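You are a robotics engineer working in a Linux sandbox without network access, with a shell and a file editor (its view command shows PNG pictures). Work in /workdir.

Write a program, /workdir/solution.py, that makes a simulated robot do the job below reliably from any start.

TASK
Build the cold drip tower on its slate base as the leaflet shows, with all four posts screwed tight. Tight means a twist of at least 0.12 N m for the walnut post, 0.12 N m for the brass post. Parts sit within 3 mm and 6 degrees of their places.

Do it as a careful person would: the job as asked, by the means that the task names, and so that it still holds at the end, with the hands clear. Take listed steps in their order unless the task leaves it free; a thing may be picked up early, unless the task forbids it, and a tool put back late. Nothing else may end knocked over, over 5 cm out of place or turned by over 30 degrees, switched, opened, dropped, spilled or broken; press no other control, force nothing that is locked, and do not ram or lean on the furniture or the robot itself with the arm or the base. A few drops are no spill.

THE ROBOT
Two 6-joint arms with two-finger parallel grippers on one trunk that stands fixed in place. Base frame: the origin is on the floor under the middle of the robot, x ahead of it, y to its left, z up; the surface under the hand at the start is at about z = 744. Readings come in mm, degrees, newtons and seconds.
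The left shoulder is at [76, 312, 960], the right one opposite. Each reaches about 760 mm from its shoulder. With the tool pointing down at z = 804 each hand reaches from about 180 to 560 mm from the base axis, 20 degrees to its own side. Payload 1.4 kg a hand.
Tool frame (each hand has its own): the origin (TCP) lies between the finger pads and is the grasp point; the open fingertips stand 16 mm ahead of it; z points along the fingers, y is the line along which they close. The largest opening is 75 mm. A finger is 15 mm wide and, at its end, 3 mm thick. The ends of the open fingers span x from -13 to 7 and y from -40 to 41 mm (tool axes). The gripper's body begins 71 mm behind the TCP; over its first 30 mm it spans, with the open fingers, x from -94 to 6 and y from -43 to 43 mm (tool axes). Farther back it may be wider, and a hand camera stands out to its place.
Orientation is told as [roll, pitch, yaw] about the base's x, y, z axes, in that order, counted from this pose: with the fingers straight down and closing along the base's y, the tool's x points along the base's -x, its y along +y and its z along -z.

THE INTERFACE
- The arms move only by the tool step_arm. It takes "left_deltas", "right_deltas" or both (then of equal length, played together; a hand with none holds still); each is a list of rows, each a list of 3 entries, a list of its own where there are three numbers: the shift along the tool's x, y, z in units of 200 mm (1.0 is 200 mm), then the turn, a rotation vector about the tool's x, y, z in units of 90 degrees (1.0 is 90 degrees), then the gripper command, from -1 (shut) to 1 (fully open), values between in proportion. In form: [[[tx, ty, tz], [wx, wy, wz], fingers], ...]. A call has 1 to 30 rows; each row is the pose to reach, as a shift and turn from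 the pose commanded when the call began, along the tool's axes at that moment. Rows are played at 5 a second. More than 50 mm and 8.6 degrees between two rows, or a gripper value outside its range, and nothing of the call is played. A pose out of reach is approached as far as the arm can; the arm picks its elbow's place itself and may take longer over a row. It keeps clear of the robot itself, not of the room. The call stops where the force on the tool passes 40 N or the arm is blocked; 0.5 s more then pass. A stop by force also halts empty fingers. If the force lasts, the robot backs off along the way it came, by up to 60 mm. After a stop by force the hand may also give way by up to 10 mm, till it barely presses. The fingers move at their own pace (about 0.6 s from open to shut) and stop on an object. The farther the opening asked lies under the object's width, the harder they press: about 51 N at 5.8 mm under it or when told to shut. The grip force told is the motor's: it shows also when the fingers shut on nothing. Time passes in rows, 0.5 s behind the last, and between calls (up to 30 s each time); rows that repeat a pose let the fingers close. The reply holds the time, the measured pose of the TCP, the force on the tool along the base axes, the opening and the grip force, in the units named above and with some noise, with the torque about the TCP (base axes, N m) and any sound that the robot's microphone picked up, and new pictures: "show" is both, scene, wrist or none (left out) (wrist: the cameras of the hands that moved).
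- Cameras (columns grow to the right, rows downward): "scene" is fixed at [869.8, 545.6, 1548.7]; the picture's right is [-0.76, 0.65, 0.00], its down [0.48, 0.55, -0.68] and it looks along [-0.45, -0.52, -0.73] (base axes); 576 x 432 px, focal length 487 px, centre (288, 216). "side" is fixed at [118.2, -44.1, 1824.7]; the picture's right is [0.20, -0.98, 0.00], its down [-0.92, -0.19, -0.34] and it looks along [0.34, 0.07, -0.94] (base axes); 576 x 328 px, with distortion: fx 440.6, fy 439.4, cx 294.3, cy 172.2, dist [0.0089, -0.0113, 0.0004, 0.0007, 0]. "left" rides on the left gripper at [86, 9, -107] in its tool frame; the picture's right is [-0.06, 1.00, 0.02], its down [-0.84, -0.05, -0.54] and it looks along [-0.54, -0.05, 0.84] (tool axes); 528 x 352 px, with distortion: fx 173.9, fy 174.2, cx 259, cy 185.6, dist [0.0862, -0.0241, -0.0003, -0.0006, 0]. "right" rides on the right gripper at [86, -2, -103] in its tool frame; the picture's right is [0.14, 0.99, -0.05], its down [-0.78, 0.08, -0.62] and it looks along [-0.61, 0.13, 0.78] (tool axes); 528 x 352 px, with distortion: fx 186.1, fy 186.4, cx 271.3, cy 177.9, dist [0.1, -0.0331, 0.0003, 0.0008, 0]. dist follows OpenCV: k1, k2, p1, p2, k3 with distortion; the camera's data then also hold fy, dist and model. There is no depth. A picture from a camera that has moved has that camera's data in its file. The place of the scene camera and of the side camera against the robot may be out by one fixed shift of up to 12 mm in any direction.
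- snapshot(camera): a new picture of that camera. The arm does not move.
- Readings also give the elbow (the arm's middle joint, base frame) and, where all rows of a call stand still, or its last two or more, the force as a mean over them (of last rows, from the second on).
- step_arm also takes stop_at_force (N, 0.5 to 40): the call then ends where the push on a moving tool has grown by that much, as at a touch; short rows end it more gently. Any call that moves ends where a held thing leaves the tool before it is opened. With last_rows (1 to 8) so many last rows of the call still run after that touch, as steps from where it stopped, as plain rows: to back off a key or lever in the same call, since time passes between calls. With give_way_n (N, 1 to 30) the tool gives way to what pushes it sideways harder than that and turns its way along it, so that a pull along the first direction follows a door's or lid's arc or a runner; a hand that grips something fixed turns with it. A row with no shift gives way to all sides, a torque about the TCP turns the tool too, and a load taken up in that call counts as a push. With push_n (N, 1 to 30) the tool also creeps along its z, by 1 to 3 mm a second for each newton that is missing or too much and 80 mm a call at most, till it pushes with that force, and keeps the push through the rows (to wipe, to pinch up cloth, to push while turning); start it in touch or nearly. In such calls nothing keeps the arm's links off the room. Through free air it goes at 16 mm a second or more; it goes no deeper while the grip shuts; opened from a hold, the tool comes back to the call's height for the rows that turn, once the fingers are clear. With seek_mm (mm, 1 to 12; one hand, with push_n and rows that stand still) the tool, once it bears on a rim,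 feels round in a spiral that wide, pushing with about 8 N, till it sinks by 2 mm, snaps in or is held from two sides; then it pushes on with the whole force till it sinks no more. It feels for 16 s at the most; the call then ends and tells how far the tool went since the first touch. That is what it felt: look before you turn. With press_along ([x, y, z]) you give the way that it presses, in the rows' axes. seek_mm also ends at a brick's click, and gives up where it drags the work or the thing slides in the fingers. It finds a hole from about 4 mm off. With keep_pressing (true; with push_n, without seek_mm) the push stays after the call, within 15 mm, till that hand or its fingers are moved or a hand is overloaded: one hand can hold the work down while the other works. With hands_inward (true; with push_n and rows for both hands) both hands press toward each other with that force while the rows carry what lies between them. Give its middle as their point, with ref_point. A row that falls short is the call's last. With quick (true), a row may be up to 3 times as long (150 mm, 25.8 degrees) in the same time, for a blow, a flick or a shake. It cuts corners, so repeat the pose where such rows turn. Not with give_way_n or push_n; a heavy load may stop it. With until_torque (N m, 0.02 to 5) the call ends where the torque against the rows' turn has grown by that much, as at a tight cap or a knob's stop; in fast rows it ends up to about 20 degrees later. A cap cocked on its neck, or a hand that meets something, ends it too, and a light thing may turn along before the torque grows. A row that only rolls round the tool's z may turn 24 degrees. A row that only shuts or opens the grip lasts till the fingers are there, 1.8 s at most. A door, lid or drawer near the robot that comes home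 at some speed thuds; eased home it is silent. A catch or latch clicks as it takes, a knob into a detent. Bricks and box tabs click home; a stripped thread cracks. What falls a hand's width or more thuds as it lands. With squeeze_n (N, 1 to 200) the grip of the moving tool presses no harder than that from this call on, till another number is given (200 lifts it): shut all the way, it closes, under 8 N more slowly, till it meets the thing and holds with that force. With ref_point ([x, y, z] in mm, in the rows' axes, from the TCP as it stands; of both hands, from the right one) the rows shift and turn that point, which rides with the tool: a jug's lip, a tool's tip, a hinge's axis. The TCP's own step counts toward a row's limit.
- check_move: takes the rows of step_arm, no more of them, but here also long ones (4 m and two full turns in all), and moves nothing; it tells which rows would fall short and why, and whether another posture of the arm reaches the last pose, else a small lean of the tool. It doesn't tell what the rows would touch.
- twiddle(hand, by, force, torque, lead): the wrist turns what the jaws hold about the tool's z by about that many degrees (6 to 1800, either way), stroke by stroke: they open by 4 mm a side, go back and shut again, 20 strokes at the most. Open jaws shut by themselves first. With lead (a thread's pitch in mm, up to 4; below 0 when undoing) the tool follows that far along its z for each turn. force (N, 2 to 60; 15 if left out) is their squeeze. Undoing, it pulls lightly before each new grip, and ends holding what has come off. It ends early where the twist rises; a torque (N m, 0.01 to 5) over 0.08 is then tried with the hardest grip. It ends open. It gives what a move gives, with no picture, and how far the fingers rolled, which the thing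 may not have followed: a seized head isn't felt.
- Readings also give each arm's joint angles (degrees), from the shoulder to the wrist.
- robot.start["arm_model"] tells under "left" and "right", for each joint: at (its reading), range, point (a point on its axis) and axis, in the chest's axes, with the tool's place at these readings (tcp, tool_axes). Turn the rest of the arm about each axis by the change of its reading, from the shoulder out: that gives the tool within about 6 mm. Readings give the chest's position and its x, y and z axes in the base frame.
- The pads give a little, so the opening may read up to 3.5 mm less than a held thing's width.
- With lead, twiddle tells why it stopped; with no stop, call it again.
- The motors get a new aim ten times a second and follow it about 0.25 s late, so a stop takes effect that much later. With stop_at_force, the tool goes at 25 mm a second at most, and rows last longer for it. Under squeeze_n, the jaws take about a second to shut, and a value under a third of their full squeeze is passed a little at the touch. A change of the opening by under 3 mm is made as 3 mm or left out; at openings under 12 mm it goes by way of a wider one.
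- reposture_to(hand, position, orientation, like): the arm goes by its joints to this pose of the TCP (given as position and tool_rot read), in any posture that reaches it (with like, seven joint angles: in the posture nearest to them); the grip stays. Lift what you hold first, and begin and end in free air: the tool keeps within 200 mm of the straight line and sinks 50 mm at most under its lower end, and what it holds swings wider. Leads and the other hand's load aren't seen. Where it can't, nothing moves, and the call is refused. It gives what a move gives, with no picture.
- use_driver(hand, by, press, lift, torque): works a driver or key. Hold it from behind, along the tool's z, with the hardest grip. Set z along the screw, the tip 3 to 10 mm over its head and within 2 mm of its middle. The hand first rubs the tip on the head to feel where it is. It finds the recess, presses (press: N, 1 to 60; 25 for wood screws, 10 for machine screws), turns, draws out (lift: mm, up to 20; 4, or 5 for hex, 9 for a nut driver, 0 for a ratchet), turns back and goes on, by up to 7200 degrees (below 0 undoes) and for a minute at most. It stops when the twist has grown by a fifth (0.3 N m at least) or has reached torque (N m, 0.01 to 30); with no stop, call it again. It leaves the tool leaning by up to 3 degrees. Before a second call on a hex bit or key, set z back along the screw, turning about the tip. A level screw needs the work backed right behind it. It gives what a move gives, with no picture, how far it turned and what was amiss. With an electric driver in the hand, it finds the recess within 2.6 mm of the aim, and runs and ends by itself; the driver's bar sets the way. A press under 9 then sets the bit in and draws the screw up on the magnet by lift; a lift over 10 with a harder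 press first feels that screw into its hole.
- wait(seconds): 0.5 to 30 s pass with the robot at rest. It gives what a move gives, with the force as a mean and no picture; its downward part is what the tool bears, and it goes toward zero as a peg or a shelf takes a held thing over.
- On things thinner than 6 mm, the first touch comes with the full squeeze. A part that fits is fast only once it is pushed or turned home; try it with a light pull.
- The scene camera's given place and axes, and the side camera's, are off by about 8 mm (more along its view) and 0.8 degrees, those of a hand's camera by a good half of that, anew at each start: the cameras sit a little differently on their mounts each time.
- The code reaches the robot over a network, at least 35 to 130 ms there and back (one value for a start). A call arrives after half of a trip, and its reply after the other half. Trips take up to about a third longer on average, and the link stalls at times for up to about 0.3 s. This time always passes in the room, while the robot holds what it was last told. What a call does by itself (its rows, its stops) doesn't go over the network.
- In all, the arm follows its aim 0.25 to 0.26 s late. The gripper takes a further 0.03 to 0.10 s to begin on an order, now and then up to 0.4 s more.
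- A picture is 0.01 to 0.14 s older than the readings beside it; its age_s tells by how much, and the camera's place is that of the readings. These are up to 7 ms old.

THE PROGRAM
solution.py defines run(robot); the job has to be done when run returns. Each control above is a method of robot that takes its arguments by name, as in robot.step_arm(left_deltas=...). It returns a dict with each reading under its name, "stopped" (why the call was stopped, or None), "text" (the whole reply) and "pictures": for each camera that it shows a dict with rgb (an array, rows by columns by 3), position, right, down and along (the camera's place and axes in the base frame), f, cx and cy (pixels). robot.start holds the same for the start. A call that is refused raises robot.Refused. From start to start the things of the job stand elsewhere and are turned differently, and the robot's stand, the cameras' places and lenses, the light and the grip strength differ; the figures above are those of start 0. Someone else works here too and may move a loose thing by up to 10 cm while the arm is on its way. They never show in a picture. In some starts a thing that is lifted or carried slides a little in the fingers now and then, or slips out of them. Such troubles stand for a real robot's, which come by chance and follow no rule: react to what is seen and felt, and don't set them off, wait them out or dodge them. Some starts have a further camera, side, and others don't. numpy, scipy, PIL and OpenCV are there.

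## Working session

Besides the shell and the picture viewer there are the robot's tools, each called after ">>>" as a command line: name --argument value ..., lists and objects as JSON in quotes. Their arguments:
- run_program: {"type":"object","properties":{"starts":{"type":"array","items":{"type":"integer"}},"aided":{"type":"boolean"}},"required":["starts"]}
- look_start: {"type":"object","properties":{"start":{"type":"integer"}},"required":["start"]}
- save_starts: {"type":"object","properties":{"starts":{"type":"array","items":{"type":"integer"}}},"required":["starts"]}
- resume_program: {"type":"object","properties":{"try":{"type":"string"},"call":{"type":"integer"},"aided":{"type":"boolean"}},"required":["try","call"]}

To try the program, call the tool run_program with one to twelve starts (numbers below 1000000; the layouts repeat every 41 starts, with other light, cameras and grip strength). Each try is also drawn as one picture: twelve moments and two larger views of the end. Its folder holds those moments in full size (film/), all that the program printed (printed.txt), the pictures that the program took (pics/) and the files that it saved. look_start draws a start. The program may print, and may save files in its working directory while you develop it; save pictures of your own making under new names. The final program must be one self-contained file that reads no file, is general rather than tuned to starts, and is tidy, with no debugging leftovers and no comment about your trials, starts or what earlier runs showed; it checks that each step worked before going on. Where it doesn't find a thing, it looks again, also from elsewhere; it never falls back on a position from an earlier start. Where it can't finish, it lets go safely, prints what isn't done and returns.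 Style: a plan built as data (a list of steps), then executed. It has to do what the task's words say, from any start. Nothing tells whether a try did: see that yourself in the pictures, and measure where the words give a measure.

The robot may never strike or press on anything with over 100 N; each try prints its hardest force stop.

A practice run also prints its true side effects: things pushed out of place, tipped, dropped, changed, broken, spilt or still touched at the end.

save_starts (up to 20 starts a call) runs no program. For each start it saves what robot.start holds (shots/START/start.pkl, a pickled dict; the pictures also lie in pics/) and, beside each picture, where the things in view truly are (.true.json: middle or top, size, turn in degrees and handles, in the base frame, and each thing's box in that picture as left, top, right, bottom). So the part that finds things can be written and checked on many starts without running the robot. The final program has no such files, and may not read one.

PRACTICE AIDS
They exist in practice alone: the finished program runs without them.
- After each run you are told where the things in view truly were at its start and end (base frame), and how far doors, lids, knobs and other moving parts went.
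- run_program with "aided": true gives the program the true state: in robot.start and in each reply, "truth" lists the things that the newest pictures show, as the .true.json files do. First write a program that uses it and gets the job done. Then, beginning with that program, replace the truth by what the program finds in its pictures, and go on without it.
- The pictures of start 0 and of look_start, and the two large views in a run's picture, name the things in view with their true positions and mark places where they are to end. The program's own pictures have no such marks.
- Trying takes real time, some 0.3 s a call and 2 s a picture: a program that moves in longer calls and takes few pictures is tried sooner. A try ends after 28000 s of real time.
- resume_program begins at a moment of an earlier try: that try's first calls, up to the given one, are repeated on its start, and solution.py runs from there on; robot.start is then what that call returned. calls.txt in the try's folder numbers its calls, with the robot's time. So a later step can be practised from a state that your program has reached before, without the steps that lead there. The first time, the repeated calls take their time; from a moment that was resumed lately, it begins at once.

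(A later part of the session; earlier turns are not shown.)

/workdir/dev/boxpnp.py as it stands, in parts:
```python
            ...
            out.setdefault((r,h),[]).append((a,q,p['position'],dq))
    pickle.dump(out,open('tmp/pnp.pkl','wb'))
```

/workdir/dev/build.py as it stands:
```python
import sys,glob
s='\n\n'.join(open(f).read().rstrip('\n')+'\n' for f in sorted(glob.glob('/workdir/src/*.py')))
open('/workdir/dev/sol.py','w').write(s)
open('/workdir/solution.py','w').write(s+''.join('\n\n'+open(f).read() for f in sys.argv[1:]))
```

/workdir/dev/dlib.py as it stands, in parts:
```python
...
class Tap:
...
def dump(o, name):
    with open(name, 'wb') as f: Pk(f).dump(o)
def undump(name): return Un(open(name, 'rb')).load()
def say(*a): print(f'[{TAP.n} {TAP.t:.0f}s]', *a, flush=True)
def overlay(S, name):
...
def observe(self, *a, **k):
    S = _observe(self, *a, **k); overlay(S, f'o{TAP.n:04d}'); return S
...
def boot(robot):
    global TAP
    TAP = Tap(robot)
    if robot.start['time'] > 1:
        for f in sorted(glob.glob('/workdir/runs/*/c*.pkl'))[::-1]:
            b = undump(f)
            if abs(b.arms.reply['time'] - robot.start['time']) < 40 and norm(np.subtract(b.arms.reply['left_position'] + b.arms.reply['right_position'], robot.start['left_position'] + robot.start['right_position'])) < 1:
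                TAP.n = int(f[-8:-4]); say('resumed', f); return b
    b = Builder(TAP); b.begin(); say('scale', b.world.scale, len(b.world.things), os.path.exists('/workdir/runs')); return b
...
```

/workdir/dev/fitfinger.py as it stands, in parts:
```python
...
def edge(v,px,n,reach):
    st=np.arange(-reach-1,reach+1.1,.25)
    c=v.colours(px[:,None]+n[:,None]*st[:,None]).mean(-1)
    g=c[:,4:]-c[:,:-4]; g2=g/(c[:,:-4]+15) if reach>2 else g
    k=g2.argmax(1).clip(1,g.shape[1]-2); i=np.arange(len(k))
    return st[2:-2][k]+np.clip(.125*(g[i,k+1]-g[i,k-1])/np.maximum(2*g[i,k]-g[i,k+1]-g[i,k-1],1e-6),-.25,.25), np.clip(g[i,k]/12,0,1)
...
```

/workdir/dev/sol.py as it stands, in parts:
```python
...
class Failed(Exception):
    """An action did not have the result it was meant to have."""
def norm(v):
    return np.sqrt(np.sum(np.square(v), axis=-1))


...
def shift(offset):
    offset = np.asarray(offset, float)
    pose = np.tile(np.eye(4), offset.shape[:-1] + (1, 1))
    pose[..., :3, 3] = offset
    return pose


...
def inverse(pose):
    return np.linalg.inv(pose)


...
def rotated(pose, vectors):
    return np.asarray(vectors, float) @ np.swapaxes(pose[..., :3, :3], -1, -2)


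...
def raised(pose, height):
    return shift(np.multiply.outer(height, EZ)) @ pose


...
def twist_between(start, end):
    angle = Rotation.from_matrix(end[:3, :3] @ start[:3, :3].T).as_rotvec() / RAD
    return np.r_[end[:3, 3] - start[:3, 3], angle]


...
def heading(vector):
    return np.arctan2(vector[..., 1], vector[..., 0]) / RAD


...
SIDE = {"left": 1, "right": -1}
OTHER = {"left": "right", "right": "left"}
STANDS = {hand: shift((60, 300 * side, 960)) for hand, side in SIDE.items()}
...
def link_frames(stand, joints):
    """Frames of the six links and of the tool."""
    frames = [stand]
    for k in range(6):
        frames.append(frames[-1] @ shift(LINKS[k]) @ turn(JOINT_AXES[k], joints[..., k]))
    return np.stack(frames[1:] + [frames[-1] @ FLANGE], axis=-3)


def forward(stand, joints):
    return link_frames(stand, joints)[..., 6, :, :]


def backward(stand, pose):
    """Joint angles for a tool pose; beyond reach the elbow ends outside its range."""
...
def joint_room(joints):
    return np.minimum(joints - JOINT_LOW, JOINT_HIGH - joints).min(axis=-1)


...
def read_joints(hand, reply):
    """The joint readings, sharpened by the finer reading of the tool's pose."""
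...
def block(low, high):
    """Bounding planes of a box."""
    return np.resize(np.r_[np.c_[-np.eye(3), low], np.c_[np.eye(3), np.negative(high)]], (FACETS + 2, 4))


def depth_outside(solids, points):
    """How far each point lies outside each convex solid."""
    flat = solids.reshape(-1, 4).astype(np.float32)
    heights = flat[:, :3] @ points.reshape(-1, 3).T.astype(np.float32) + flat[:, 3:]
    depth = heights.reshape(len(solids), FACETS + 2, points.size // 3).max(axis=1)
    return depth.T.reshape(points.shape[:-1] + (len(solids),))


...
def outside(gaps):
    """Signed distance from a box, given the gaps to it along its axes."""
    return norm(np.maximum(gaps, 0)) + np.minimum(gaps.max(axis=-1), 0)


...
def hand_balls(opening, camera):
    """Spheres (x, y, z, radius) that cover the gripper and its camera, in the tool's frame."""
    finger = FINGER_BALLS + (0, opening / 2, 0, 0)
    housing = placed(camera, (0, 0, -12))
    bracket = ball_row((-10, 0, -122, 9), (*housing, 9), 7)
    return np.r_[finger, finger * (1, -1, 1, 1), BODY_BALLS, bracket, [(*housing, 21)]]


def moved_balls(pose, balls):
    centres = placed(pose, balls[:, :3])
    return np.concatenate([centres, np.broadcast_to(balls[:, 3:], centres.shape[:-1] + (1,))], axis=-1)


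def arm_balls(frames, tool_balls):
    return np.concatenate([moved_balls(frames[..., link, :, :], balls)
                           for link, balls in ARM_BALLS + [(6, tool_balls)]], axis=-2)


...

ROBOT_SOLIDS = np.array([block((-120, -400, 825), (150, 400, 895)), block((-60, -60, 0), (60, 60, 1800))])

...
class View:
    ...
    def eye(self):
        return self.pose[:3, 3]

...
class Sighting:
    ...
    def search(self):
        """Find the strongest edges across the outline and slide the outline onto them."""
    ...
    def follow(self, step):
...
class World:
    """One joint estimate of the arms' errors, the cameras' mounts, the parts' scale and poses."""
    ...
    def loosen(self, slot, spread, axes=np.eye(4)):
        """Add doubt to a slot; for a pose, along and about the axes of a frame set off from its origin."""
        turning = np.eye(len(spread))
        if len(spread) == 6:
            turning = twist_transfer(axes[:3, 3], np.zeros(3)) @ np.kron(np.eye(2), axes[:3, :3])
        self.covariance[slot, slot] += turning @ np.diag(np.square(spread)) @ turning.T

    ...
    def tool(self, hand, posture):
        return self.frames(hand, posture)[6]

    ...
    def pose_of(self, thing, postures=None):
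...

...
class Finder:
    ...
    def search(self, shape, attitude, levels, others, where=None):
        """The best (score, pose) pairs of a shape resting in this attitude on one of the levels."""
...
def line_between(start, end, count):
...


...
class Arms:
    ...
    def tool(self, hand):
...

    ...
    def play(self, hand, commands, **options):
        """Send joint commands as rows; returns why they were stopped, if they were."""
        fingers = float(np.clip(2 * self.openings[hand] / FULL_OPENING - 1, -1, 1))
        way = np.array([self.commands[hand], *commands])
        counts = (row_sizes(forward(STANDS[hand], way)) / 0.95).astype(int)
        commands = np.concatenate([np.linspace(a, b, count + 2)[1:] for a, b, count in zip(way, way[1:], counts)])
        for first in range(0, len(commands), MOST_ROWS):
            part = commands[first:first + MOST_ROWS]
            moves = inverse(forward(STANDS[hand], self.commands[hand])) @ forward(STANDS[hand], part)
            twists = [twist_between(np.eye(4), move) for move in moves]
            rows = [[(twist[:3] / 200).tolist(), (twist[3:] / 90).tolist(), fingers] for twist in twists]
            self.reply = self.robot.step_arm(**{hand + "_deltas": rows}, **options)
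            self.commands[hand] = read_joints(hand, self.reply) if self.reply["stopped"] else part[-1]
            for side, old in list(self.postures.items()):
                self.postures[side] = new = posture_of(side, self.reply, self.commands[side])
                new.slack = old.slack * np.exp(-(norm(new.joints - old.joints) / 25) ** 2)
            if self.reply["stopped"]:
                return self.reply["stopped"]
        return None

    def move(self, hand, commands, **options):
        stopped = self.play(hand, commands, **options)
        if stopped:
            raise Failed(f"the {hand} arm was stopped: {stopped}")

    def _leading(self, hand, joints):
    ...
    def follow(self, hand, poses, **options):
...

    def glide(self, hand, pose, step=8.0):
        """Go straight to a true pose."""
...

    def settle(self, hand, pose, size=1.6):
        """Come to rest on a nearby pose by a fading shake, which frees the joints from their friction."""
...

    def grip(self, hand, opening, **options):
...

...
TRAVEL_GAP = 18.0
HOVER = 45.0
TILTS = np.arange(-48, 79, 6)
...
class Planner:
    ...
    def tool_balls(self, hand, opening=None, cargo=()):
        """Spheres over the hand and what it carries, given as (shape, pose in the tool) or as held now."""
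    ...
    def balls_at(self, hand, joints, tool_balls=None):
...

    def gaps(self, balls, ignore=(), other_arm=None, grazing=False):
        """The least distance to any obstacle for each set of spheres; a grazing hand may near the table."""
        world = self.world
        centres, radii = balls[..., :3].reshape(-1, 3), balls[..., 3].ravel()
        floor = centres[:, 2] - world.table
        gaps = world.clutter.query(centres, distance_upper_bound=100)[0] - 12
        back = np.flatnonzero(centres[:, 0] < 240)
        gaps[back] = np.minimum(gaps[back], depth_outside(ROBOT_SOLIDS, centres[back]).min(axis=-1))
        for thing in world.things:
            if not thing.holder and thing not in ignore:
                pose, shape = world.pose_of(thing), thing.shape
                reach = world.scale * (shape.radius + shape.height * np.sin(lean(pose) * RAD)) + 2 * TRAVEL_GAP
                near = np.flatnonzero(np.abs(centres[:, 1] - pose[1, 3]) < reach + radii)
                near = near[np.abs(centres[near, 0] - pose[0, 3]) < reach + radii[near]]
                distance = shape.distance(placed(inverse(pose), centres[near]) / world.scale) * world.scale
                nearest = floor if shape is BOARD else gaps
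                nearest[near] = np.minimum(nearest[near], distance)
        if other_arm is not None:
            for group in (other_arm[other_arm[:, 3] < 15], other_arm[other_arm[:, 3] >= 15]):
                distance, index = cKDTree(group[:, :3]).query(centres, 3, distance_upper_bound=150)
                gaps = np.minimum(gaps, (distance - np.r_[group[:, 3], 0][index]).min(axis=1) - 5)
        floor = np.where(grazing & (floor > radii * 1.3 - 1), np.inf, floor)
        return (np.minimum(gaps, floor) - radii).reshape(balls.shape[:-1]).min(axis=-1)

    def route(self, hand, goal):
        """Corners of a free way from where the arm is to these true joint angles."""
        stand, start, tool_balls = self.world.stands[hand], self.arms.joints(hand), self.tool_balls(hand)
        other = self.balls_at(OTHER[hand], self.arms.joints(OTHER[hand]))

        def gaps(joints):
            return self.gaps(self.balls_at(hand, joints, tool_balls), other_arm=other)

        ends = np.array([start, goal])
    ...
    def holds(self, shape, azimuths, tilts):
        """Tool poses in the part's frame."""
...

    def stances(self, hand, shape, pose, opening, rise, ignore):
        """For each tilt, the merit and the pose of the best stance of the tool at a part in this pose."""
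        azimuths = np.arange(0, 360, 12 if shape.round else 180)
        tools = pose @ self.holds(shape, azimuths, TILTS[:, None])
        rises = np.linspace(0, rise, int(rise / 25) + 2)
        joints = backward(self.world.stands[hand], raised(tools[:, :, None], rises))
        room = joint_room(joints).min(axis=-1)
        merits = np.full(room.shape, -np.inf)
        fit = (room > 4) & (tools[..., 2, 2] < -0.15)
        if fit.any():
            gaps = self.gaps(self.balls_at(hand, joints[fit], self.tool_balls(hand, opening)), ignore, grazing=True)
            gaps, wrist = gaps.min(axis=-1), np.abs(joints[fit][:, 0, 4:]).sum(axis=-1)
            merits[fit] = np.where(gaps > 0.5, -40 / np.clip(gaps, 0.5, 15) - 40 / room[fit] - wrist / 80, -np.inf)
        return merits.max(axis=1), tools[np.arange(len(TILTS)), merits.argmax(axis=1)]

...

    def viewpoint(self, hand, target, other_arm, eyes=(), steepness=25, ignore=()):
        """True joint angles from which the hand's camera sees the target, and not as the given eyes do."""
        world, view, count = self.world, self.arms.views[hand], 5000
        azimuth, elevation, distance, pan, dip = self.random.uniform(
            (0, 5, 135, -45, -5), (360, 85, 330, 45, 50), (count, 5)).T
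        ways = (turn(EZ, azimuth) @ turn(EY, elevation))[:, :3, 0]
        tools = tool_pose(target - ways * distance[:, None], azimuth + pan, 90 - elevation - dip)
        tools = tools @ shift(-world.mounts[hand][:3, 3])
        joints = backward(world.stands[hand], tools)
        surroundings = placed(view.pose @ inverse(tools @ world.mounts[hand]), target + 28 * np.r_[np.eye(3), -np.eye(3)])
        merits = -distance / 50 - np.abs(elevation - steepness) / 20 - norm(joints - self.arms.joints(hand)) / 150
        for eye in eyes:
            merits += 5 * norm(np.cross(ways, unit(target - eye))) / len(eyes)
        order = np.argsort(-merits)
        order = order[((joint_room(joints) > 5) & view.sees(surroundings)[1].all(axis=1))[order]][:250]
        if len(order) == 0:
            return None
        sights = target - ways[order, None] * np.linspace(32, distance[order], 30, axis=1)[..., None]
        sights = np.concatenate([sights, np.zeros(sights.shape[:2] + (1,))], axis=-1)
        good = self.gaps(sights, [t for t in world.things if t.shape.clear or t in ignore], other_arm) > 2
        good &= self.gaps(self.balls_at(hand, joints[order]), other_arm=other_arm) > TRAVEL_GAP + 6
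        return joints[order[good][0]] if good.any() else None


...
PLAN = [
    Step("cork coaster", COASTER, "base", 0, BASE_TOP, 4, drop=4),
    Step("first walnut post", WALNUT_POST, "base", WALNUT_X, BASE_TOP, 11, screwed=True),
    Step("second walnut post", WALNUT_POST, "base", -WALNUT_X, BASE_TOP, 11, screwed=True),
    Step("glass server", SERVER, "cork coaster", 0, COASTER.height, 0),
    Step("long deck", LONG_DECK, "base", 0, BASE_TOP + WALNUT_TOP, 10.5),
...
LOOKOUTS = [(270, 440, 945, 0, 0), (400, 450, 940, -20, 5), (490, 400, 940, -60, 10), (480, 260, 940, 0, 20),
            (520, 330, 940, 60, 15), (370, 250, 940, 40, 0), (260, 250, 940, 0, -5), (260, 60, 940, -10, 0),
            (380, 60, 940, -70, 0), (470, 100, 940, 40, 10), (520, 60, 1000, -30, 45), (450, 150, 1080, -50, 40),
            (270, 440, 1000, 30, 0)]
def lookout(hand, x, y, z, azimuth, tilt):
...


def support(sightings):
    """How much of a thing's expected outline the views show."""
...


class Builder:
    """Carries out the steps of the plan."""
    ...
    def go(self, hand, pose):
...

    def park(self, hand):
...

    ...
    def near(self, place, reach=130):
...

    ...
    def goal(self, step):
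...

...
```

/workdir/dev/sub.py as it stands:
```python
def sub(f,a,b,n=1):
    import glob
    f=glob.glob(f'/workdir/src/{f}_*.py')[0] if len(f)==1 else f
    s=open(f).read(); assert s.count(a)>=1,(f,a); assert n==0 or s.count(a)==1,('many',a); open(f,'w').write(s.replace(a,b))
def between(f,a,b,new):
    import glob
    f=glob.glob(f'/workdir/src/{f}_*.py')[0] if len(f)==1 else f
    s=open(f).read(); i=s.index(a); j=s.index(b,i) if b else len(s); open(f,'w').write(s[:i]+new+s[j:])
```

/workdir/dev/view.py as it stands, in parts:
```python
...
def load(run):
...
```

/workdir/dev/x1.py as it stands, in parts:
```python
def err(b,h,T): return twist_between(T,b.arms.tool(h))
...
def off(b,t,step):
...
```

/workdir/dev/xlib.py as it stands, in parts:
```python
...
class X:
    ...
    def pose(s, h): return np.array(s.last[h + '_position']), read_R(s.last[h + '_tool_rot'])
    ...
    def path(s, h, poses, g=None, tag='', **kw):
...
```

```bash
cd /workdir && cat > dev/calls.py <<'EOF'
from off import *
def track(run):
    L=pickle.load(open(f'/workdir/runs/{run}/calls.pkl','rb')); return L
if __name__=='__main__':
    L=track(sys.argv[1]); prev=None
    for i,(n,kw,o) in enumerate(L):
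        if n=='step_arm':
            k=[k for k in kw if 'deltas' in k][0]; h=k[:-7]
            extra=[l for l in o['text'].split('\n') if not l.startswith(('left_','right_','time','chest','left joints allow','right joints allow'))]
            if extra or str(i+1) in sys.argv[2:]: print(i+1,h,len(kw[k]),o['time'],o['stopped'],extra,o[h+'_position'],read_joints(h,o),o[h+'_ft_force'])
EOF
python3 dev/calls.py 011_start43 53 54 56 58 59 60| cut -c1-500; python3 dev/calls.py 011_start47 53 55 57 58| cut -c1-500;  python3 dev/calls.py 011_start81 | cut -c1-500
```

```text
15 left 7 16.0 None ['left hand out of reach, approached as far as the arm can: row 5 (row 5: the arm would meet the other arm; short by 20.0 mm and 1.0 degrees)'] [260.7, 113.5, 937.4] [-37.54  10.59  13.09  67.8   -1.21 -30.16] [-4.2, 3.4, -1.2]
53 left 30 102.7 None [] [241.1, -147.5, 847.8] [-67.68  43.24 -15.    42.67  -3.39   9.68] [-3.5, 8.3, -0.4]
54 left 3 103.9 None [] [220.2, -163.7, 837.2] [-70.54  45.57 -16.52  41.59  -3.59   9.2 ] [-2.7, 8.4, -0.5]
56 left 12 106.2 None ["left hand out of reach, approached as far as the arm can: row 8 (row 8: the arm would meet the robot's body; short by 11.0 mm and 0.0 degrees)"] [228.7, -143.3, 815.7] [-68.81  43.23  -7.19  34.28  -3.5    9.4 ] [-2.5, 8.4, 0.6]
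58 left 13 107.5 None ["left hand out of reach, approached as far as the arm can: row 3 (row 3: the arm would meet the robot's body; short by 8.0 mm and 1.0 degrees)"] [229.7, -146.4, 807.2] [-68.81  44.63  -7.58  33.19  -3.6    9.59] [1.9, -4.4, 0.6]
59 left 7 109.5 None [] [246.5, -75.1, 831.1] [-62.68  30.86   9.89  29.9   -4.9   10.11] [2.5, -5.9, 0.1]
60 left 21 114.3 None [] [226.2, -148.0, 860.9] [-68.82  38.92 -10.21  39.67  -4.82   9.29] [-2.2, 9.3, -0.4]
118 left 8 202.0 None ["left hand out of reach, approached as far as the arm can: row 1 (row 1: the arm would meet the robot's body; short by 20.0 mm and 1.0 degrees)"] [222.6, 181.7, 881.9] [-35.82 -17.52  51.41  40.32   2.48 -10.4 ] [1.7, -3.9, -0.4]
53 right 30 102.1 None ["right hand out of reach, approached as far as the arm can: row 27 (row 27: the arm would meet the robot's body; short by 5.0 mm and 3.0 degrees)"] [244.5, -177.5, 823.0] [ 46.09   6.13  47.63  36.18  -4.2  -54.69] [1.1, -0.5, 1.7]
55 right 8 104.3 None ["right hand out of reach, approached as far as the arm can: row 7 (row 7: the arm would meet the robot's body; short by 6.0 mm and 1.0 degrees)"] [248.7, -174.3, 788.2] [ 45.86  13.62  49.39  26.88  -4.27 -54.21] [1.6, 0.0, 1.6]
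57 right 13 107.6 None [] [249.4, -173.7, 780.5] [ 45.89  15.3   49.77  24.78  -4.24 -54.6 ] [0.0, -0.1, -0.8]
58 right 7 109.7 None [] [254.2, -182.2, 795.4] [ 42.91  12.51  48.39  28.62  -4.29 -49.89] [-1.8, -0.1, -3.3]
```

```bash
cd /workdir && python3 - <<'EOF'
import sys; sys.path.insert(0,'/workdir/dev')
from sub import *
sub('dev/dlib.py',"def say(*a): print(f'[{TAP.n} {TAP.t:.0f}s]', *a, flush=True)","def say(*a): print(f'[{TAP.n} {TAP.t:.0f}s]', *[round(float(x), 3) if isinstance(x, (float, np.floating)) else x for x in a], file=open('say.txt', 'a'), flush=True)")
EOF
cat > dev/x2.py <<'EOF'
def run(robot):
    global TAP
    TAP=Tap(robot); b=Builder(TAP); A=b.arms; w=b.world; rng=np.random.default_rng(int(abs(robot.start['left_position'][0])*10))
    for h in SIDE: w.stands[h]=STANDS[h]
    try:
        for h in SIDE: A.glide(h,lookout(h,*LOOKOUTS[-1]),30)
        def check(h,poses):
            rows=[[(t[:3]/200).tolist(),(t[3:]/90).tolist(),1.] for p in poses for t in [twist_between(np.eye(4),inverse(forward(STANDS[h],A.commands[h]))@p)]]
            return TAP.check_move(**{h+'_deltas':rows})
        out=[]; t0=time.time()
        for h in SIDE:
          for mode in (0,1):
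            o=OTHER[h]
            if mode: A.glide(o,lookout(o,400,50,1000,-40,30),30)
            n=0
            while n<(150,50)[mode]:
                e=lookout(h,*rng.uniform((120,-220,750,-120,-10),(260,520,860,100,50))) if mode==0 else lookout(h,*rng.uniform((300,-120,900,-120,0),(500,0,1080,30,60)))
                s=shift((170,0,0) if mode==0 else (0,SIDE[h]*240,0))@e; l=line_between(s,e,17)
                if joint_room(backward(STANDS[h],l)).min()<3: continue
                n+=1; r=check(h,[lookout(h,430,300,950,0,20),s]+list(l)); out.append((h,mode,s,l,dict(A.commands),r))
        pickle.dump(out,open('probe.pkl','wb')); say('probes',time.time()-t0)
    except Exception: traceback.print_exc(file=__import__('sys').stdout)
    pickle.dump(TAP.log, open('calls.pkl', 'wb'))
EOF
sed -i 's/            n=0$/            n=0/; s/^        pickle.dump(out,open/            A.glide(o,lookout(o,*LOOKOUTS[-1]),30)\n        pickle.dump(out,open/' dev/x2.py; python3 dev/build.py dev/dlib.py dev/x2.py && python3 -c "import solution"
```

```text
(no output)
```

>>> run_program --starts '[81]' --aided true

```text
start 81: the program ran to its end; ended at 38 s after 408 calls; force stops 0; side effects: none; picture: runs/012_start81/film.png
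truly, at the start (base frame, mm): slate tower base middle [446.0, 39.0, 762.0], turned 170.0 degrees; cork coaster middle [312.0, 436.0, 760.0], turned 147.0 degrees; glass server middle [490.0, 420.0, 793.0], turned -129.0 degrees; long deck middle [337.0, -259.0, 768.0], turned 92.0 degrees; short deck middle [428.0, -264.0, 762.0], turned 82.0 degrees; black seat ring middle [320.0, -102.0, 764.0], turned -110.0 degrees; brass finial middle [459.0, -94.0, 769.0], turned -48.0 degrees; black seat ring middle [407.0, -138.0, 764.0], turned -36.0 degrees; brass finial middle [471.0, -162.0, 769.0], turned -87.0 degrees; amber grounds glass middle [402.0, 463.0, 791.0], turned 9.0 degrees; white filter middle [312.0, 323.0, 778.0], turned 59.0 degrees; drip spreader middle [394.0, 318.0, 764.0], turned -100.0 degrees; blue water glass middle [479.0, 338.0, 798.0], turned -78.0 degrees; drip nozzle middle [552.0, 233.0, 797.0], turned 93.0 degrees; walnut cover middle [448.0, 268.0, 770.0], turned 33.0 degrees; walnut post middle [535.0, -121.0, 813.0], turned 180.0 degrees
truly, at the end (base frame, mm): slate tower base middle [446.0, 39.0, 762.0], turned 170.0 degrees; cork coaster middle [312.0, 436.0, 760.0], turned 147.0 degrees; glass server middle [490.0, 420.0, 793.0], turned -129.0 degrees; long deck middle [337.0, -259.0, 768.0], turned 92.0 degrees; short deck middle [428.0, -264.0, 762.0], turned 82.0 degrees; black seat ring middle [320.0, -102.0, 764.0], turned -110.0 degrees; brass finial middle [459.0, -94.0, 769.0], turned -48.0 degrees; black seat ring middle [407.0, -138.0, 764.0], turned -36.0 degrees; brass finial middle [471.0, -162.0, 769.0], turned -87.0 degrees; amber grounds glass middle [402.0, 463.0, 791.0], turned 9.0 degrees; white filter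 middle [312.0, 323.0, 778.0], turned 59.0 degrees; drip spreader middle [394.0, 318.0, 764.0], turned -100.0 degrees; blue water glass middle [479.0, 338.0, 798.0], turned -78.0 degrees; drip nozzle middle [552.0, 233.0, 797.0], turned 93.0 degrees; walnut cover middle [448.0, 268.0, 770.0], turned 33.0 degrees; walnut post middle [535.0, -121.0, 813.0], turned 180.0 degrees
```

```bash
cd /workdir && cat runs/012*/say.txt; python3 - <<'EOF'
import pickle,re,collections
O=pickle.load(open('runs/012_start81/probe.pkl','rb'))
print(list(O[0][5])); 
for k in (0,1,2,160): print(O[k][5]['text'][:600],'\n')
print(collections.Counter(m for o in O for m in set(re.findall(r': ([a-z][^;:]*);',o[5]['text']))))
EOF
```

```text
[408 38s] probes 60.604
['stopped', 'text', 'left hand would fall short', 'truth', 'pictures']
left hand would fall short: row 19 (row 19: the arm would meet the robot's body; short by 12.0 mm and 0.0 degrees; no clear posture reaches the last pose from here; it does with the tool turned by [3.0, 15.0, 0.0] degrees about the base axes) 

every row is in reach 

left hand would fall short: row 8, 9, 10, 11, 12, 13, 14, 15, 16, 17, 18, 19 (row 8: the arm would meet the robot's body; short by 11.0 mm and 0.0 degrees; no clear posture reaches the last pose from here) 

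every row is in reach 

Counter({"the arm would meet the robot's body": 203, 'the arm would meet the other arm': 85})
```

```bash
cd /workdir && cat > dev/t12.py <<'EOF'
from off import *
import re
from scipy.optimize import least_squares
O=pickle.load(open('runs/012_start81/probe.pkl','rb')); w=World(load('010_start81')[0]['o'])
B=lambda h,q:arm_balls(link_frames(STANDS[h],q),hand_balls(75,w.mounts[h]))
free=[];edge=[];oa=[];of=[]
for h,mode,s,l,c,r in O:
    m=re.search(r'\(row (\d+): ([^;]*); short by ([\d.]+)',r['text']); k=int(m[1])-3 if m else 17
    if k<1: continue
    q=backward(STANDS[h],l)
    if mode==0:
        free.append(B(h,q[:k]))
        if m and 'body' in m[2]: edge.append((B(h,(q[k]+q[k-1])/2),l[k]))
    else:
        a=B(h,(q[min(k,16)]+q[k-1])/2); b=B(OTHER[h],c[OTHER[h]]); D=norm(a[:,None,:3]-b[:,:3])-a[:,None,3]-b[:,3]
        (oa if m else of).append((round(D.min()),*map(int,np.unravel_index(D.argmin(),D.shape))))
print(len(a),sorted(oa),sorted(of)[:8])
im=np.zeros((500,1400,3),np.uint8)
for f in free:
    for x,y,z,r in f[-2:].reshape(-1,4):
        cv2.circle(im,(int(x)+(0 if abs(y)<120 else 400 if abs(y)<380 else 800),int(1150-z)),int(r),(255,255,255),-1)
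cv2.imwrite('tmp/a.png',im)
E=np.array([e[0] for e in edge]); F=np.array([f[-1] for f in free])
def gap(p,b,full=False):
    c=b[:,3:,:3]; g=outside(np.stack([c[...,0]-p[0],abs(c[...,1])-p[1],c[...,2]-p[2],p[3]-c[...,2]],-1))
    g=np.minimum(g,outside(np.stack([c[...,0]-p[4],abs(c[...,1])-p[5],c[...,2]-p[2]],-1)))-b[:,3:,3]
    return g if full else g.min(1)
f=lambda p:np.r_[gap(p,E),np.minimum(gap(p,F),0)]
for p0 in ([150,400,900,825,100,100],[130,380,890,780,130,150]):
  p=least_squares(f,p0,loss='soft_l1',f_scale=4).x; print(p,len(E),np.percentile(gap(p,E),[0,5,25,50,75,95,100]),np.percentile(gap(p,F),[0,5,25]))
G=gap(p,E,True)
for i in sorted(set(G.argmin(1))): print(i+3,np.sort(np.rint(G.min(1)[G.argmin(1)==i])).astype(int))
EOF
python3 dev/t12.py
```

```text
101 [(-34, 89, 87), (-34, 89, 88), (-33, 76, 85), (-33, 89, 72), (-31, 71, 89), (-30, 80, 85), (-29, 89, 71), (-28, 89, 86), (-27, 41, 84), (-27, 81, 40), (-26, 72, 92), (-26, 85, 89), (-26, 86, 76), (-26, 88, 80), (-25, 85, 73), (-25, 85, 86), (-24, 41, 89), (-23, 83, 88), (-22, 80, 86), (-22, 92, 37), (-21, 41, 89), (-21, 64, 80), (-21, 69, 87), (-21, 70, 77), (-21, 88, 41), (-20, 9, 9), (-19, 71, 73), (-19, 83, 60), (-19, 84, 71), (-19, 88, 37), (-19, 88, 61), (-19, 88, 69), (-18, 77, 26), (-17, 39, 77), (-17, 52, 80), (-17, 65, 39), (-16, 9, 9), (-16, 81, 14), (-16, 87, 69), (-15, 9, 9), (-15, 25, 80), (-15, 68, 88), (-14, 27, 70), (-14, 85, 55), (-14, 88, 56), (-13, 9, 72), (-13, 26, 71), (-13, 84, 45), (-12, 10, 9), (-12, 40, 17), (-12, 72, 59), (-12, 90, 41), (-11, 76, 60), (-10, 9, 9), (-10, 9, 41), (-9, 9, 10), (-9, 9, 41), (-9, 9, 72), (-9, 9, 72), (-8, 9, 72), (-8, 9, 72), (-8, 72, 94), (-7, 9, 100), (-7, 69, 41), (-6, 9, 72), (-5, 9, 41), (-5, 85, 52), (-5, 90, 41), (-5, 91, 41), (-4, 89, 41), (-3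, 9, 72), (-3, 9, 88), (-2, 9, 72), (-2, 91, 72), (-1, 41, 90), (0, 9, 72), (0, 90, 41), (1, 38, 72), (2, 9, 72), (3, 9, 41), (4, 7, 9), (4, 9, 41), (5, 9, 41), (5, 90, 41), (7, 9, 7)] [(-26, 40, 100), (-26, 86, 100), (-21, 84, 68), (-19, 88, 70), (-18, 92, 38), (-17, 36, 38), (-16, 85, 65), (-14, 33, 38)]
[ 162.4   432.05  850.11 -475.88  100.    100.  ] 196 [-24.21  -6.27  -2.4    0.49   3.35   9.25  56.94] [-19.19  -1.79   3.31]
[ 168.98 1852.37  842.07  848.53  160.77  201.48] 196 [-22.58  -5.7   -1.88   0.81   2.62   9.6   57.82] [-17.56  -2.52   1.92]
11 [2 3 3 3]
13 [-1  3]
14 [3 3]
15 [2]
17 [0]
18 [2 2 2]
19 [1]
21 [2 5]
22 [1 1 1 1 2]
26 [2 4 5]
30 [-2 -2 -1  2  3]
33 [9]
34 [-4 -4  0  1  1  3  4  5  5  7]
36 [3]
37 [11]
38 [-8 -3 -2 -2 -2 -2 -2 -1 -1 -1 -1 -1  1  1  1  1  2  2  3  4  7 10]
40 [-2  0  5]
41 [-2 -1  2  4 10]
42 [1 3]
45 [2 3 4]
46 [2]
49 [1]
53 [ 2  5  7 38]
57 [ 0  2  3  3  4  5 20]
60 [2]
61 [ 0  0  0  1  1  2  5 58]
65 [ 1  3 25]
68 [ 3 13]
69 [-6 -6 -6 -4 -2 -2 -1  0  2  2  3  3  3  7  7]
70 [-3 -2 -1]
71 [-1]
72 [-3 -1  0  0  0  0  1  2  3  3]
73 [2 7]
76 [-5  0  2 10]
97 [-4 -3]
100 [-23 -13  -8  -8  -7  -7  -6  -6  -6  -6  -5  -5  -5  -5  -5  -4  -4  -4  -4  -4  -4  -4  -3  -3  -3  -3  -3  -3  -2  -2  -2  -1  -1  -1  -1   0   0   0   0   0   0   1   1   1   1   1   1   2   2
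   2   2   3   4  16  31]
```

```bash
cd /workdir && python3 - <<'EOF'
import sys; sys.path.insert(0,'/workdir/dev')
from sub import *
sub('c','block((-120, -400, 825), (150, 400, 895))','block((-160, -435, 0), (162, 435, 850))')
sub('e','''            self.commands[hand] = read_joints(hand, self.reply) if self.reply["stopped"] else part[-1]
''','''            stopped = self.reply["stopped"] or ("out of reach" if "out of reach" in self.reply["text"] else None)
            self.commands[hand] = read_joints(hand, self.reply) if stopped else part[-1]
''')
sub('e','''            if self.reply["stopped"]:
                return self.reply["stopped"]
''','''            if stopped:
                return stopped
''')
sub('f','''        back = np.flatnonzero(centres[:, 0] < 240)
        gaps[back] = np.minimum(gaps[back], depth_outside(ROBOT_SOLIDS, centres[back]).min(axis=-1))
''','')
sub('f','''    def route(self''','''    def clearance(self, hand, joints, tool_balls, **options):
        """The same for the arm at true joint angles; the robot guards its own body by the readings."""
        gaps = self.gaps(self.balls_at(hand, joints, tool_balls), **options)
        readings = joints - self.arms.postures[hand].terms @ self.world.errors[hand]
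        balls = arm_balls(link_frames(STANDS[hand], readings), tool_balls[:HAND_BALL_COUNT])[..., 3:, :]
        to_body = depth_outside(ROBOT_SOLIDS, balls[..., :3]).min(axis=-1) - balls[..., 3]
        return np.minimum(gaps, to_body.min(axis=-1) - BODY_GAP)

    def route(self''')
sub('f','HOVER = 45.0','BODY_GAP = 9.0\nHOVER = 45.0')
sub('f','return self.gaps(self.balls_at(hand, joints, tool_balls), other_arm=other)','return self.clearance(hand, joints, tool_balls, other_arm=other)')
sub('f','self.gaps(self.balls_at(hand, joints[fit], self.tool_balls(hand, opening)), ignore, grazing=True)','self.clearance(hand, joints[fit], self.tool_balls(hand, opening), ignore=ignore, grazing=True)')
sub('f','self.gaps(self.balls_at(hand, joints[order]), other_arm=other_arm)','self.clearance(hand, joints[order], self.tool_balls(hand), other_arm=other_arm)')
sub('b','''def moved_balls''','''HAND_BALL_COUNT = len(hand_balls(0, np.eye(4)))


def moved_balls''')
sub('f','''    def viewpoint(''','''    def sweep(self, post, opening):
        """The hand, tilt and azimuths, in clockwise order, of the best stroke for screwing a post."""
        tilts, azimuths = np.arange(-12, 55, 6), np.arange(198, -199, -6)
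        tools, best = self.world.pose_of(post) @ self.holds(post.shape, azimuths, tilts[:, None]), (-np.inf,)
        for hand in SIDE:
            joints = backward(self.world.stands[hand], raised(tools[:, :, None], np.array([0, HOVER + 10])))
            gaps = self.clearance(hand, joints, self.tool_balls(hand, opening), ignore=[post])
            fit = (joint_room(joints) > (8, 3)).all(axis=-1) & (gaps > 7).all(axis=-1)
            for tilt, row in zip(tilts, fit):
                ends = np.flatnonzero(np.diff(np.r_[0, row, 0])).reshape(-1, 2)
                for first, last in ends[ends[:, 1] - ends[:, 0] > 5]:
                    best = max(best, (np.log(last - first) - abs(tilt) / 50, hand, tilt, first, last))
        if len(best) == 1:
            raise Failed(f"no hand can turn the {post.shape.name}")
        return best[1], best[2], azimuths[best[3]:best[4]]

    def viewpoint(''')
EOF
sed -i '/^def main/,$d' dev/x1.py
cat > dev/x3.py <<'EOF'
def main(b):
    w,A,P=b.world,b.arms,b.planner; step=PLAN[1]; t=b.built[step.name]; op=42
    h,tilt,az=P.sweep(t,op); say(h,tilt,az[[0,-1]]); b.park(OTHER[h]); A.openings[h]=op
    at=lambda a:w.pose_of(t)@P.holds(t.shape,a,tilt)
    b.go(h,raised(at(az[0]),55)); b.observe([h],b.near(b.goal(step))); A.glide(h,at(az[0])); tight=0
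    for k in range(12):
        w.loosen(t.slot,(.1,.1,1,.1,.1,0)); w.loosen(w.base.slot,(1,1,0,0,0,1.5))
        S=b.observe([h],b.near(b.goal(step),250)); say('stroke',k,off(b,t,step),support(S[t]),'base',w.base.pose[:2,3],heading(w.base.pose[:,0]),err(b,h,at(az[0])))
        o=A.grip(h,0,squeeze_n=40); say('grip',o,err(b,h,at(az[0])),A.reply[h+'_torque'])
        parts=np.array_split(az[1:],3)
        for p in parts:
            c0=A.commands[h]; st=A.follow(h,at(p),until_torque=.2); say('turn',p[-1],st,err(b,h,at(p[-1])),A.commands[h]-A.postures[h].joints,A.reply[h+'_torque'],A.reply[h+'_ft_force'])
            if st: say(A.reply['text'][:300]); break
        A.grip(h,op)
        if st:
            tight+=1; T=A.tool(h)
            for j in range(2): m=A.settle(h,T); say('resync',m); A.commands[h]=A.commands[h]+m*(j==0)
        a=heading(rotated(inverse(w.pose_of(t)),A.tool(h)[:3,1]))-90; a=(a-p[-1]+120)%360-120+p[-1]
        w.loosen(t.slot,(.1,.1,1,.1,.1,0)); w.loosen(w.base.slot,(1,1,0,0,0,4))
        S=b.observe([h],b.near(b.goal(step),250)); say('  end',a,off(b,t,step),support(S[t]),'base',w.base.pose[:2,3],heading(w.base.pose[:,0]),support(S[w.base]),[(x['centre'],x['yaw']) for x in TAP.truth if 'base' in x['name'] or 'post' in x['name']])
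        if tight>2 or support(S[w.base])<.5: break
        A.follow(h,at(np.linspace(a,az[0],int(abs(az[0]-a)/7)+2)[1:]))
EOF
python3 dev/build.py dev/dlib.py dev/x1.py dev/x3.py && python3 -c "import solution"
```

```text
(no output)
```

>>> resume_program --try "011_start81" --call 112 --aided true

```text
start 81: the program ran to its end; ended at 186 s after 0 calls; force stops 0; side effects: none; picture: runs/013_start81/film.png
truly, at the start (base frame, mm): slate tower base middle [446.0, 39.0, 762.0], turned 170.0 degrees; cork coaster middle [312.0, 436.0, 760.0], turned 147.0 degrees; glass server middle [490.0, 420.0, 793.0], turned -129.0 degrees; long deck middle [337.0, -259.0, 768.0], turned 92.0 degrees; short deck middle [428.0, -264.0, 762.0], turned 82.0 degrees; black seat ring middle [320.0, -102.0, 764.0], turned -110.0 degrees; brass finial middle [459.0, -94.0, 769.0], turned -48.0 degrees; black seat ring middle [407.0, -138.0, 764.0], turned -36.0 degrees; brass finial middle [471.0, -162.0, 769.0], turned -87.0 degrees; amber grounds glass middle [402.0, 463.0, 791.0], turned 9.0 degrees; white filter middle [312.0, 323.0, 778.0], turned 59.0 degrees; drip spreader middle [394.0, 318.0, 764.0], turned -100.0 degrees; blue water glass middle [479.0, 338.0, 798.0], turned -78.0 degrees; drip nozzle middle [552.0, 233.0, 797.0], turned 93.0 degrees; walnut cover middle [448.0, 268.0, 770.0], turned 33.0 degrees; walnut post middle [535.0, -121.0, 813.0], turned 180.0 degrees
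truly, at the end (base frame, mm): slate tower base middle [446.0, 39.0, 762.0], turned 171.0 degrees; cork coaster middle [446.0, 38.0, 771.0], turned 90.0 degrees; glass server middle [490.0, 420.0, 793.0], turned -129.0 degrees; long deck middle [337.0, -259.0, 768.0], turned 92.0 degrees; short deck middle [428.0, -264.0, 762.0], turned 82.0 degrees; black seat ring middle [320.0, -102.0, 764.0], turned -110.0 degrees; brass finial middle [459.0, -94.0, 769.0], turned -48.0 degrees; black seat ring middle [407.0, -138.0, 764.0], turned -36.0 degrees; brass finial middle [471.0, -162.0, 769.0], turned -87.0 degrees; amber grounds glass middle [402.0, 463.0, 791.0], turned 9.0 degrees; white filter middle [312.0, 323.0, 778.0], turned 59.0 degrees; drip spreader middle [394.0, 318.0, 764.0], turned -100.0 degrees; blue water glass middle [479.0, 338.0, 798.0], turned -78.0 degrees; drip nozzle middle [552.0, 233.0, 797.0], turned 93.0 degrees; walnut cover middle [448.0, 268.0, 770.0], turned 33.0 degrees; walnut post middle [370.0, 51.0, 828.0], turned -141.0 degrees
Traceback (most recent call last):
  File "solution.py", line 1765, in run
    try: main(boot(robot))
              ~~~~^^^^^^^
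  File "solution.py", line 1761, in boot
    if abs(b.arms.reply['time'] - robot.start['time']) < 40 and norm(np.subtract(b.arms.reply['left_position'] + b.arms.reply['right_position'], robot.start['left_position'] + robot.start['right_position'])) < 1:
           ^^^^^^
AttributeError: 'list' object has no attribute 'arms'
```

```bash
cd /workdir && sed -i "s#runs/\*/c\*.pkl#runs/*/c[0-9]*.pkl#" dev/dlib.py && python3 dev/build.py dev/dlib.py dev/x1.py dev/x3.py && cat > dev/ck.py <<'EOF'
import sys,os; os.environ['OMP_NUM_THREADS']=os.environ['OPENBLAS_NUM_THREADS']='1'
sys.path.insert(0,'/workdir/dev')
exec(open('/workdir/dev/sol.py').read()); exec(open('/workdir/dev/dlib.py').read())
from view import grid
EOF
python3 - <<'EOF'
import sys; sys.path.insert(0,'/workdir/dev')
from ck import *
for f in ('runs/011_start81/c0112.pkl','runs/011_start47/c0113.pkl'):
    b=undump(f); t0=time.time(); print(b.planner.sweep(b.built[PLAN[1].name],42),time.time()-t0)
EOF
```

```text
('left', np.int64(0), array([  24,   18,   12,    6,    0,   -6,  -12,  -18,  -24,  -30,  -36,  -42,  -48,  -54,  -60,  -66,  -72,  -78,  -84,  -90,  -96, -102, -108, -114, -120, -126, -132, -138, -144, -150, -156, -162,
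       -168, -174, -180, -186, -192, -198])) 0.26079678535461426
('left', np.int64(0), array([ 114,  108,  102,   96,   90,   84,   78,   72,   66,   60,   54,   48,   42,   36,   30,   24,   18,   12,    6,    0,   -6,  -12,  -18,  -24,  -30,  -36,  -42,  -48,  -54,  -60,  -66,  -72,
        -78,  -84,  -90,  -96, -102, -108])) 0.28525567054748535
```

>>> resume_program --try "011_start81" --call 112 --aided true

```text
start 81: the program ran to its end; ended at 369 s after 81 calls; force stops 0; side effects: none; picture: runs/014_start81/film.png
truly, at the start (base frame, mm): slate tower base middle [446.0, 39.0, 762.0], turned 170.0 degrees; cork coaster middle [312.0, 436.0, 760.0], turned 147.0 degrees; glass server middle [490.0, 420.0, 793.0], turned -129.0 degrees; long deck middle [337.0, -259.0, 768.0], turned 92.0 degrees; short deck middle [428.0, -264.0, 762.0], turned 82.0 degrees; black seat ring middle [320.0, -102.0, 764.0], turned -110.0 degrees; brass finial middle [459.0, -94.0, 769.0], turned -48.0 degrees; black seat ring middle [407.0, -138.0, 764.0], turned -36.0 degrees; brass finial middle [471.0, -162.0, 769.0], turned -87.0 degrees; amber grounds glass middle [402.0, 463.0, 791.0], turned 9.0 degrees; white filter middle [312.0, 323.0, 778.0], turned 59.0 degrees; drip spreader middle [394.0, 318.0, 764.0], turned -100.0 degrees; blue water glass middle [479.0, 338.0, 798.0], turned -78.0 degrees; drip nozzle middle [552.0, 233.0, 797.0], turned 93.0 degrees; walnut cover middle [448.0, 268.0, 770.0], turned 33.0 degrees; walnut post middle [535.0, -121.0, 813.0], turned 180.0 degrees
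truly, at the end (base frame, mm): slate tower base middle [446.0, 39.0, 762.0], turned 170.0 degrees; cork coaster middle [446.0, 38.0, 771.0], turned 90.0 degrees; glass server middle [490.0, 420.0, 793.0], turned -129.0 degrees; long deck middle [337.0, -259.0, 768.0], turned 92.0 degrees; short deck middle [428.0, -264.0, 762.0], turned 82.0 degrees; black seat ring middle [320.0, -102.0, 764.0], turned -110.0 degrees; brass finial middle [459.0, -94.0, 769.0], turned -48.0 degrees; black seat ring middle [407.0, -138.0, 764.0], turned -36.0 degrees; brass finial middle [471.0, -162.0, 769.0], turned -87.0 degrees; amber grounds glass middle [402.0, 463.0, 791.0], turned 9.0 degrees; white filter middle [312.0, 323.0, 778.0], turned 59.0 degrees; drip spreader middle [394.0, 318.0, 764.0], turned -100.0 degrees; blue water glass middle [479.0, 338.0, 798.0], turned -78.0 degrees; drip nozzle middle [552.0, 233.0, 797.0], turned 93.0 degrees; walnut cover middle [448.0, 268.0, 770.0], turned 33.0 degrees; walnut post middle [370.0, 51.0, 824.0], turned 172.0 degrees
```

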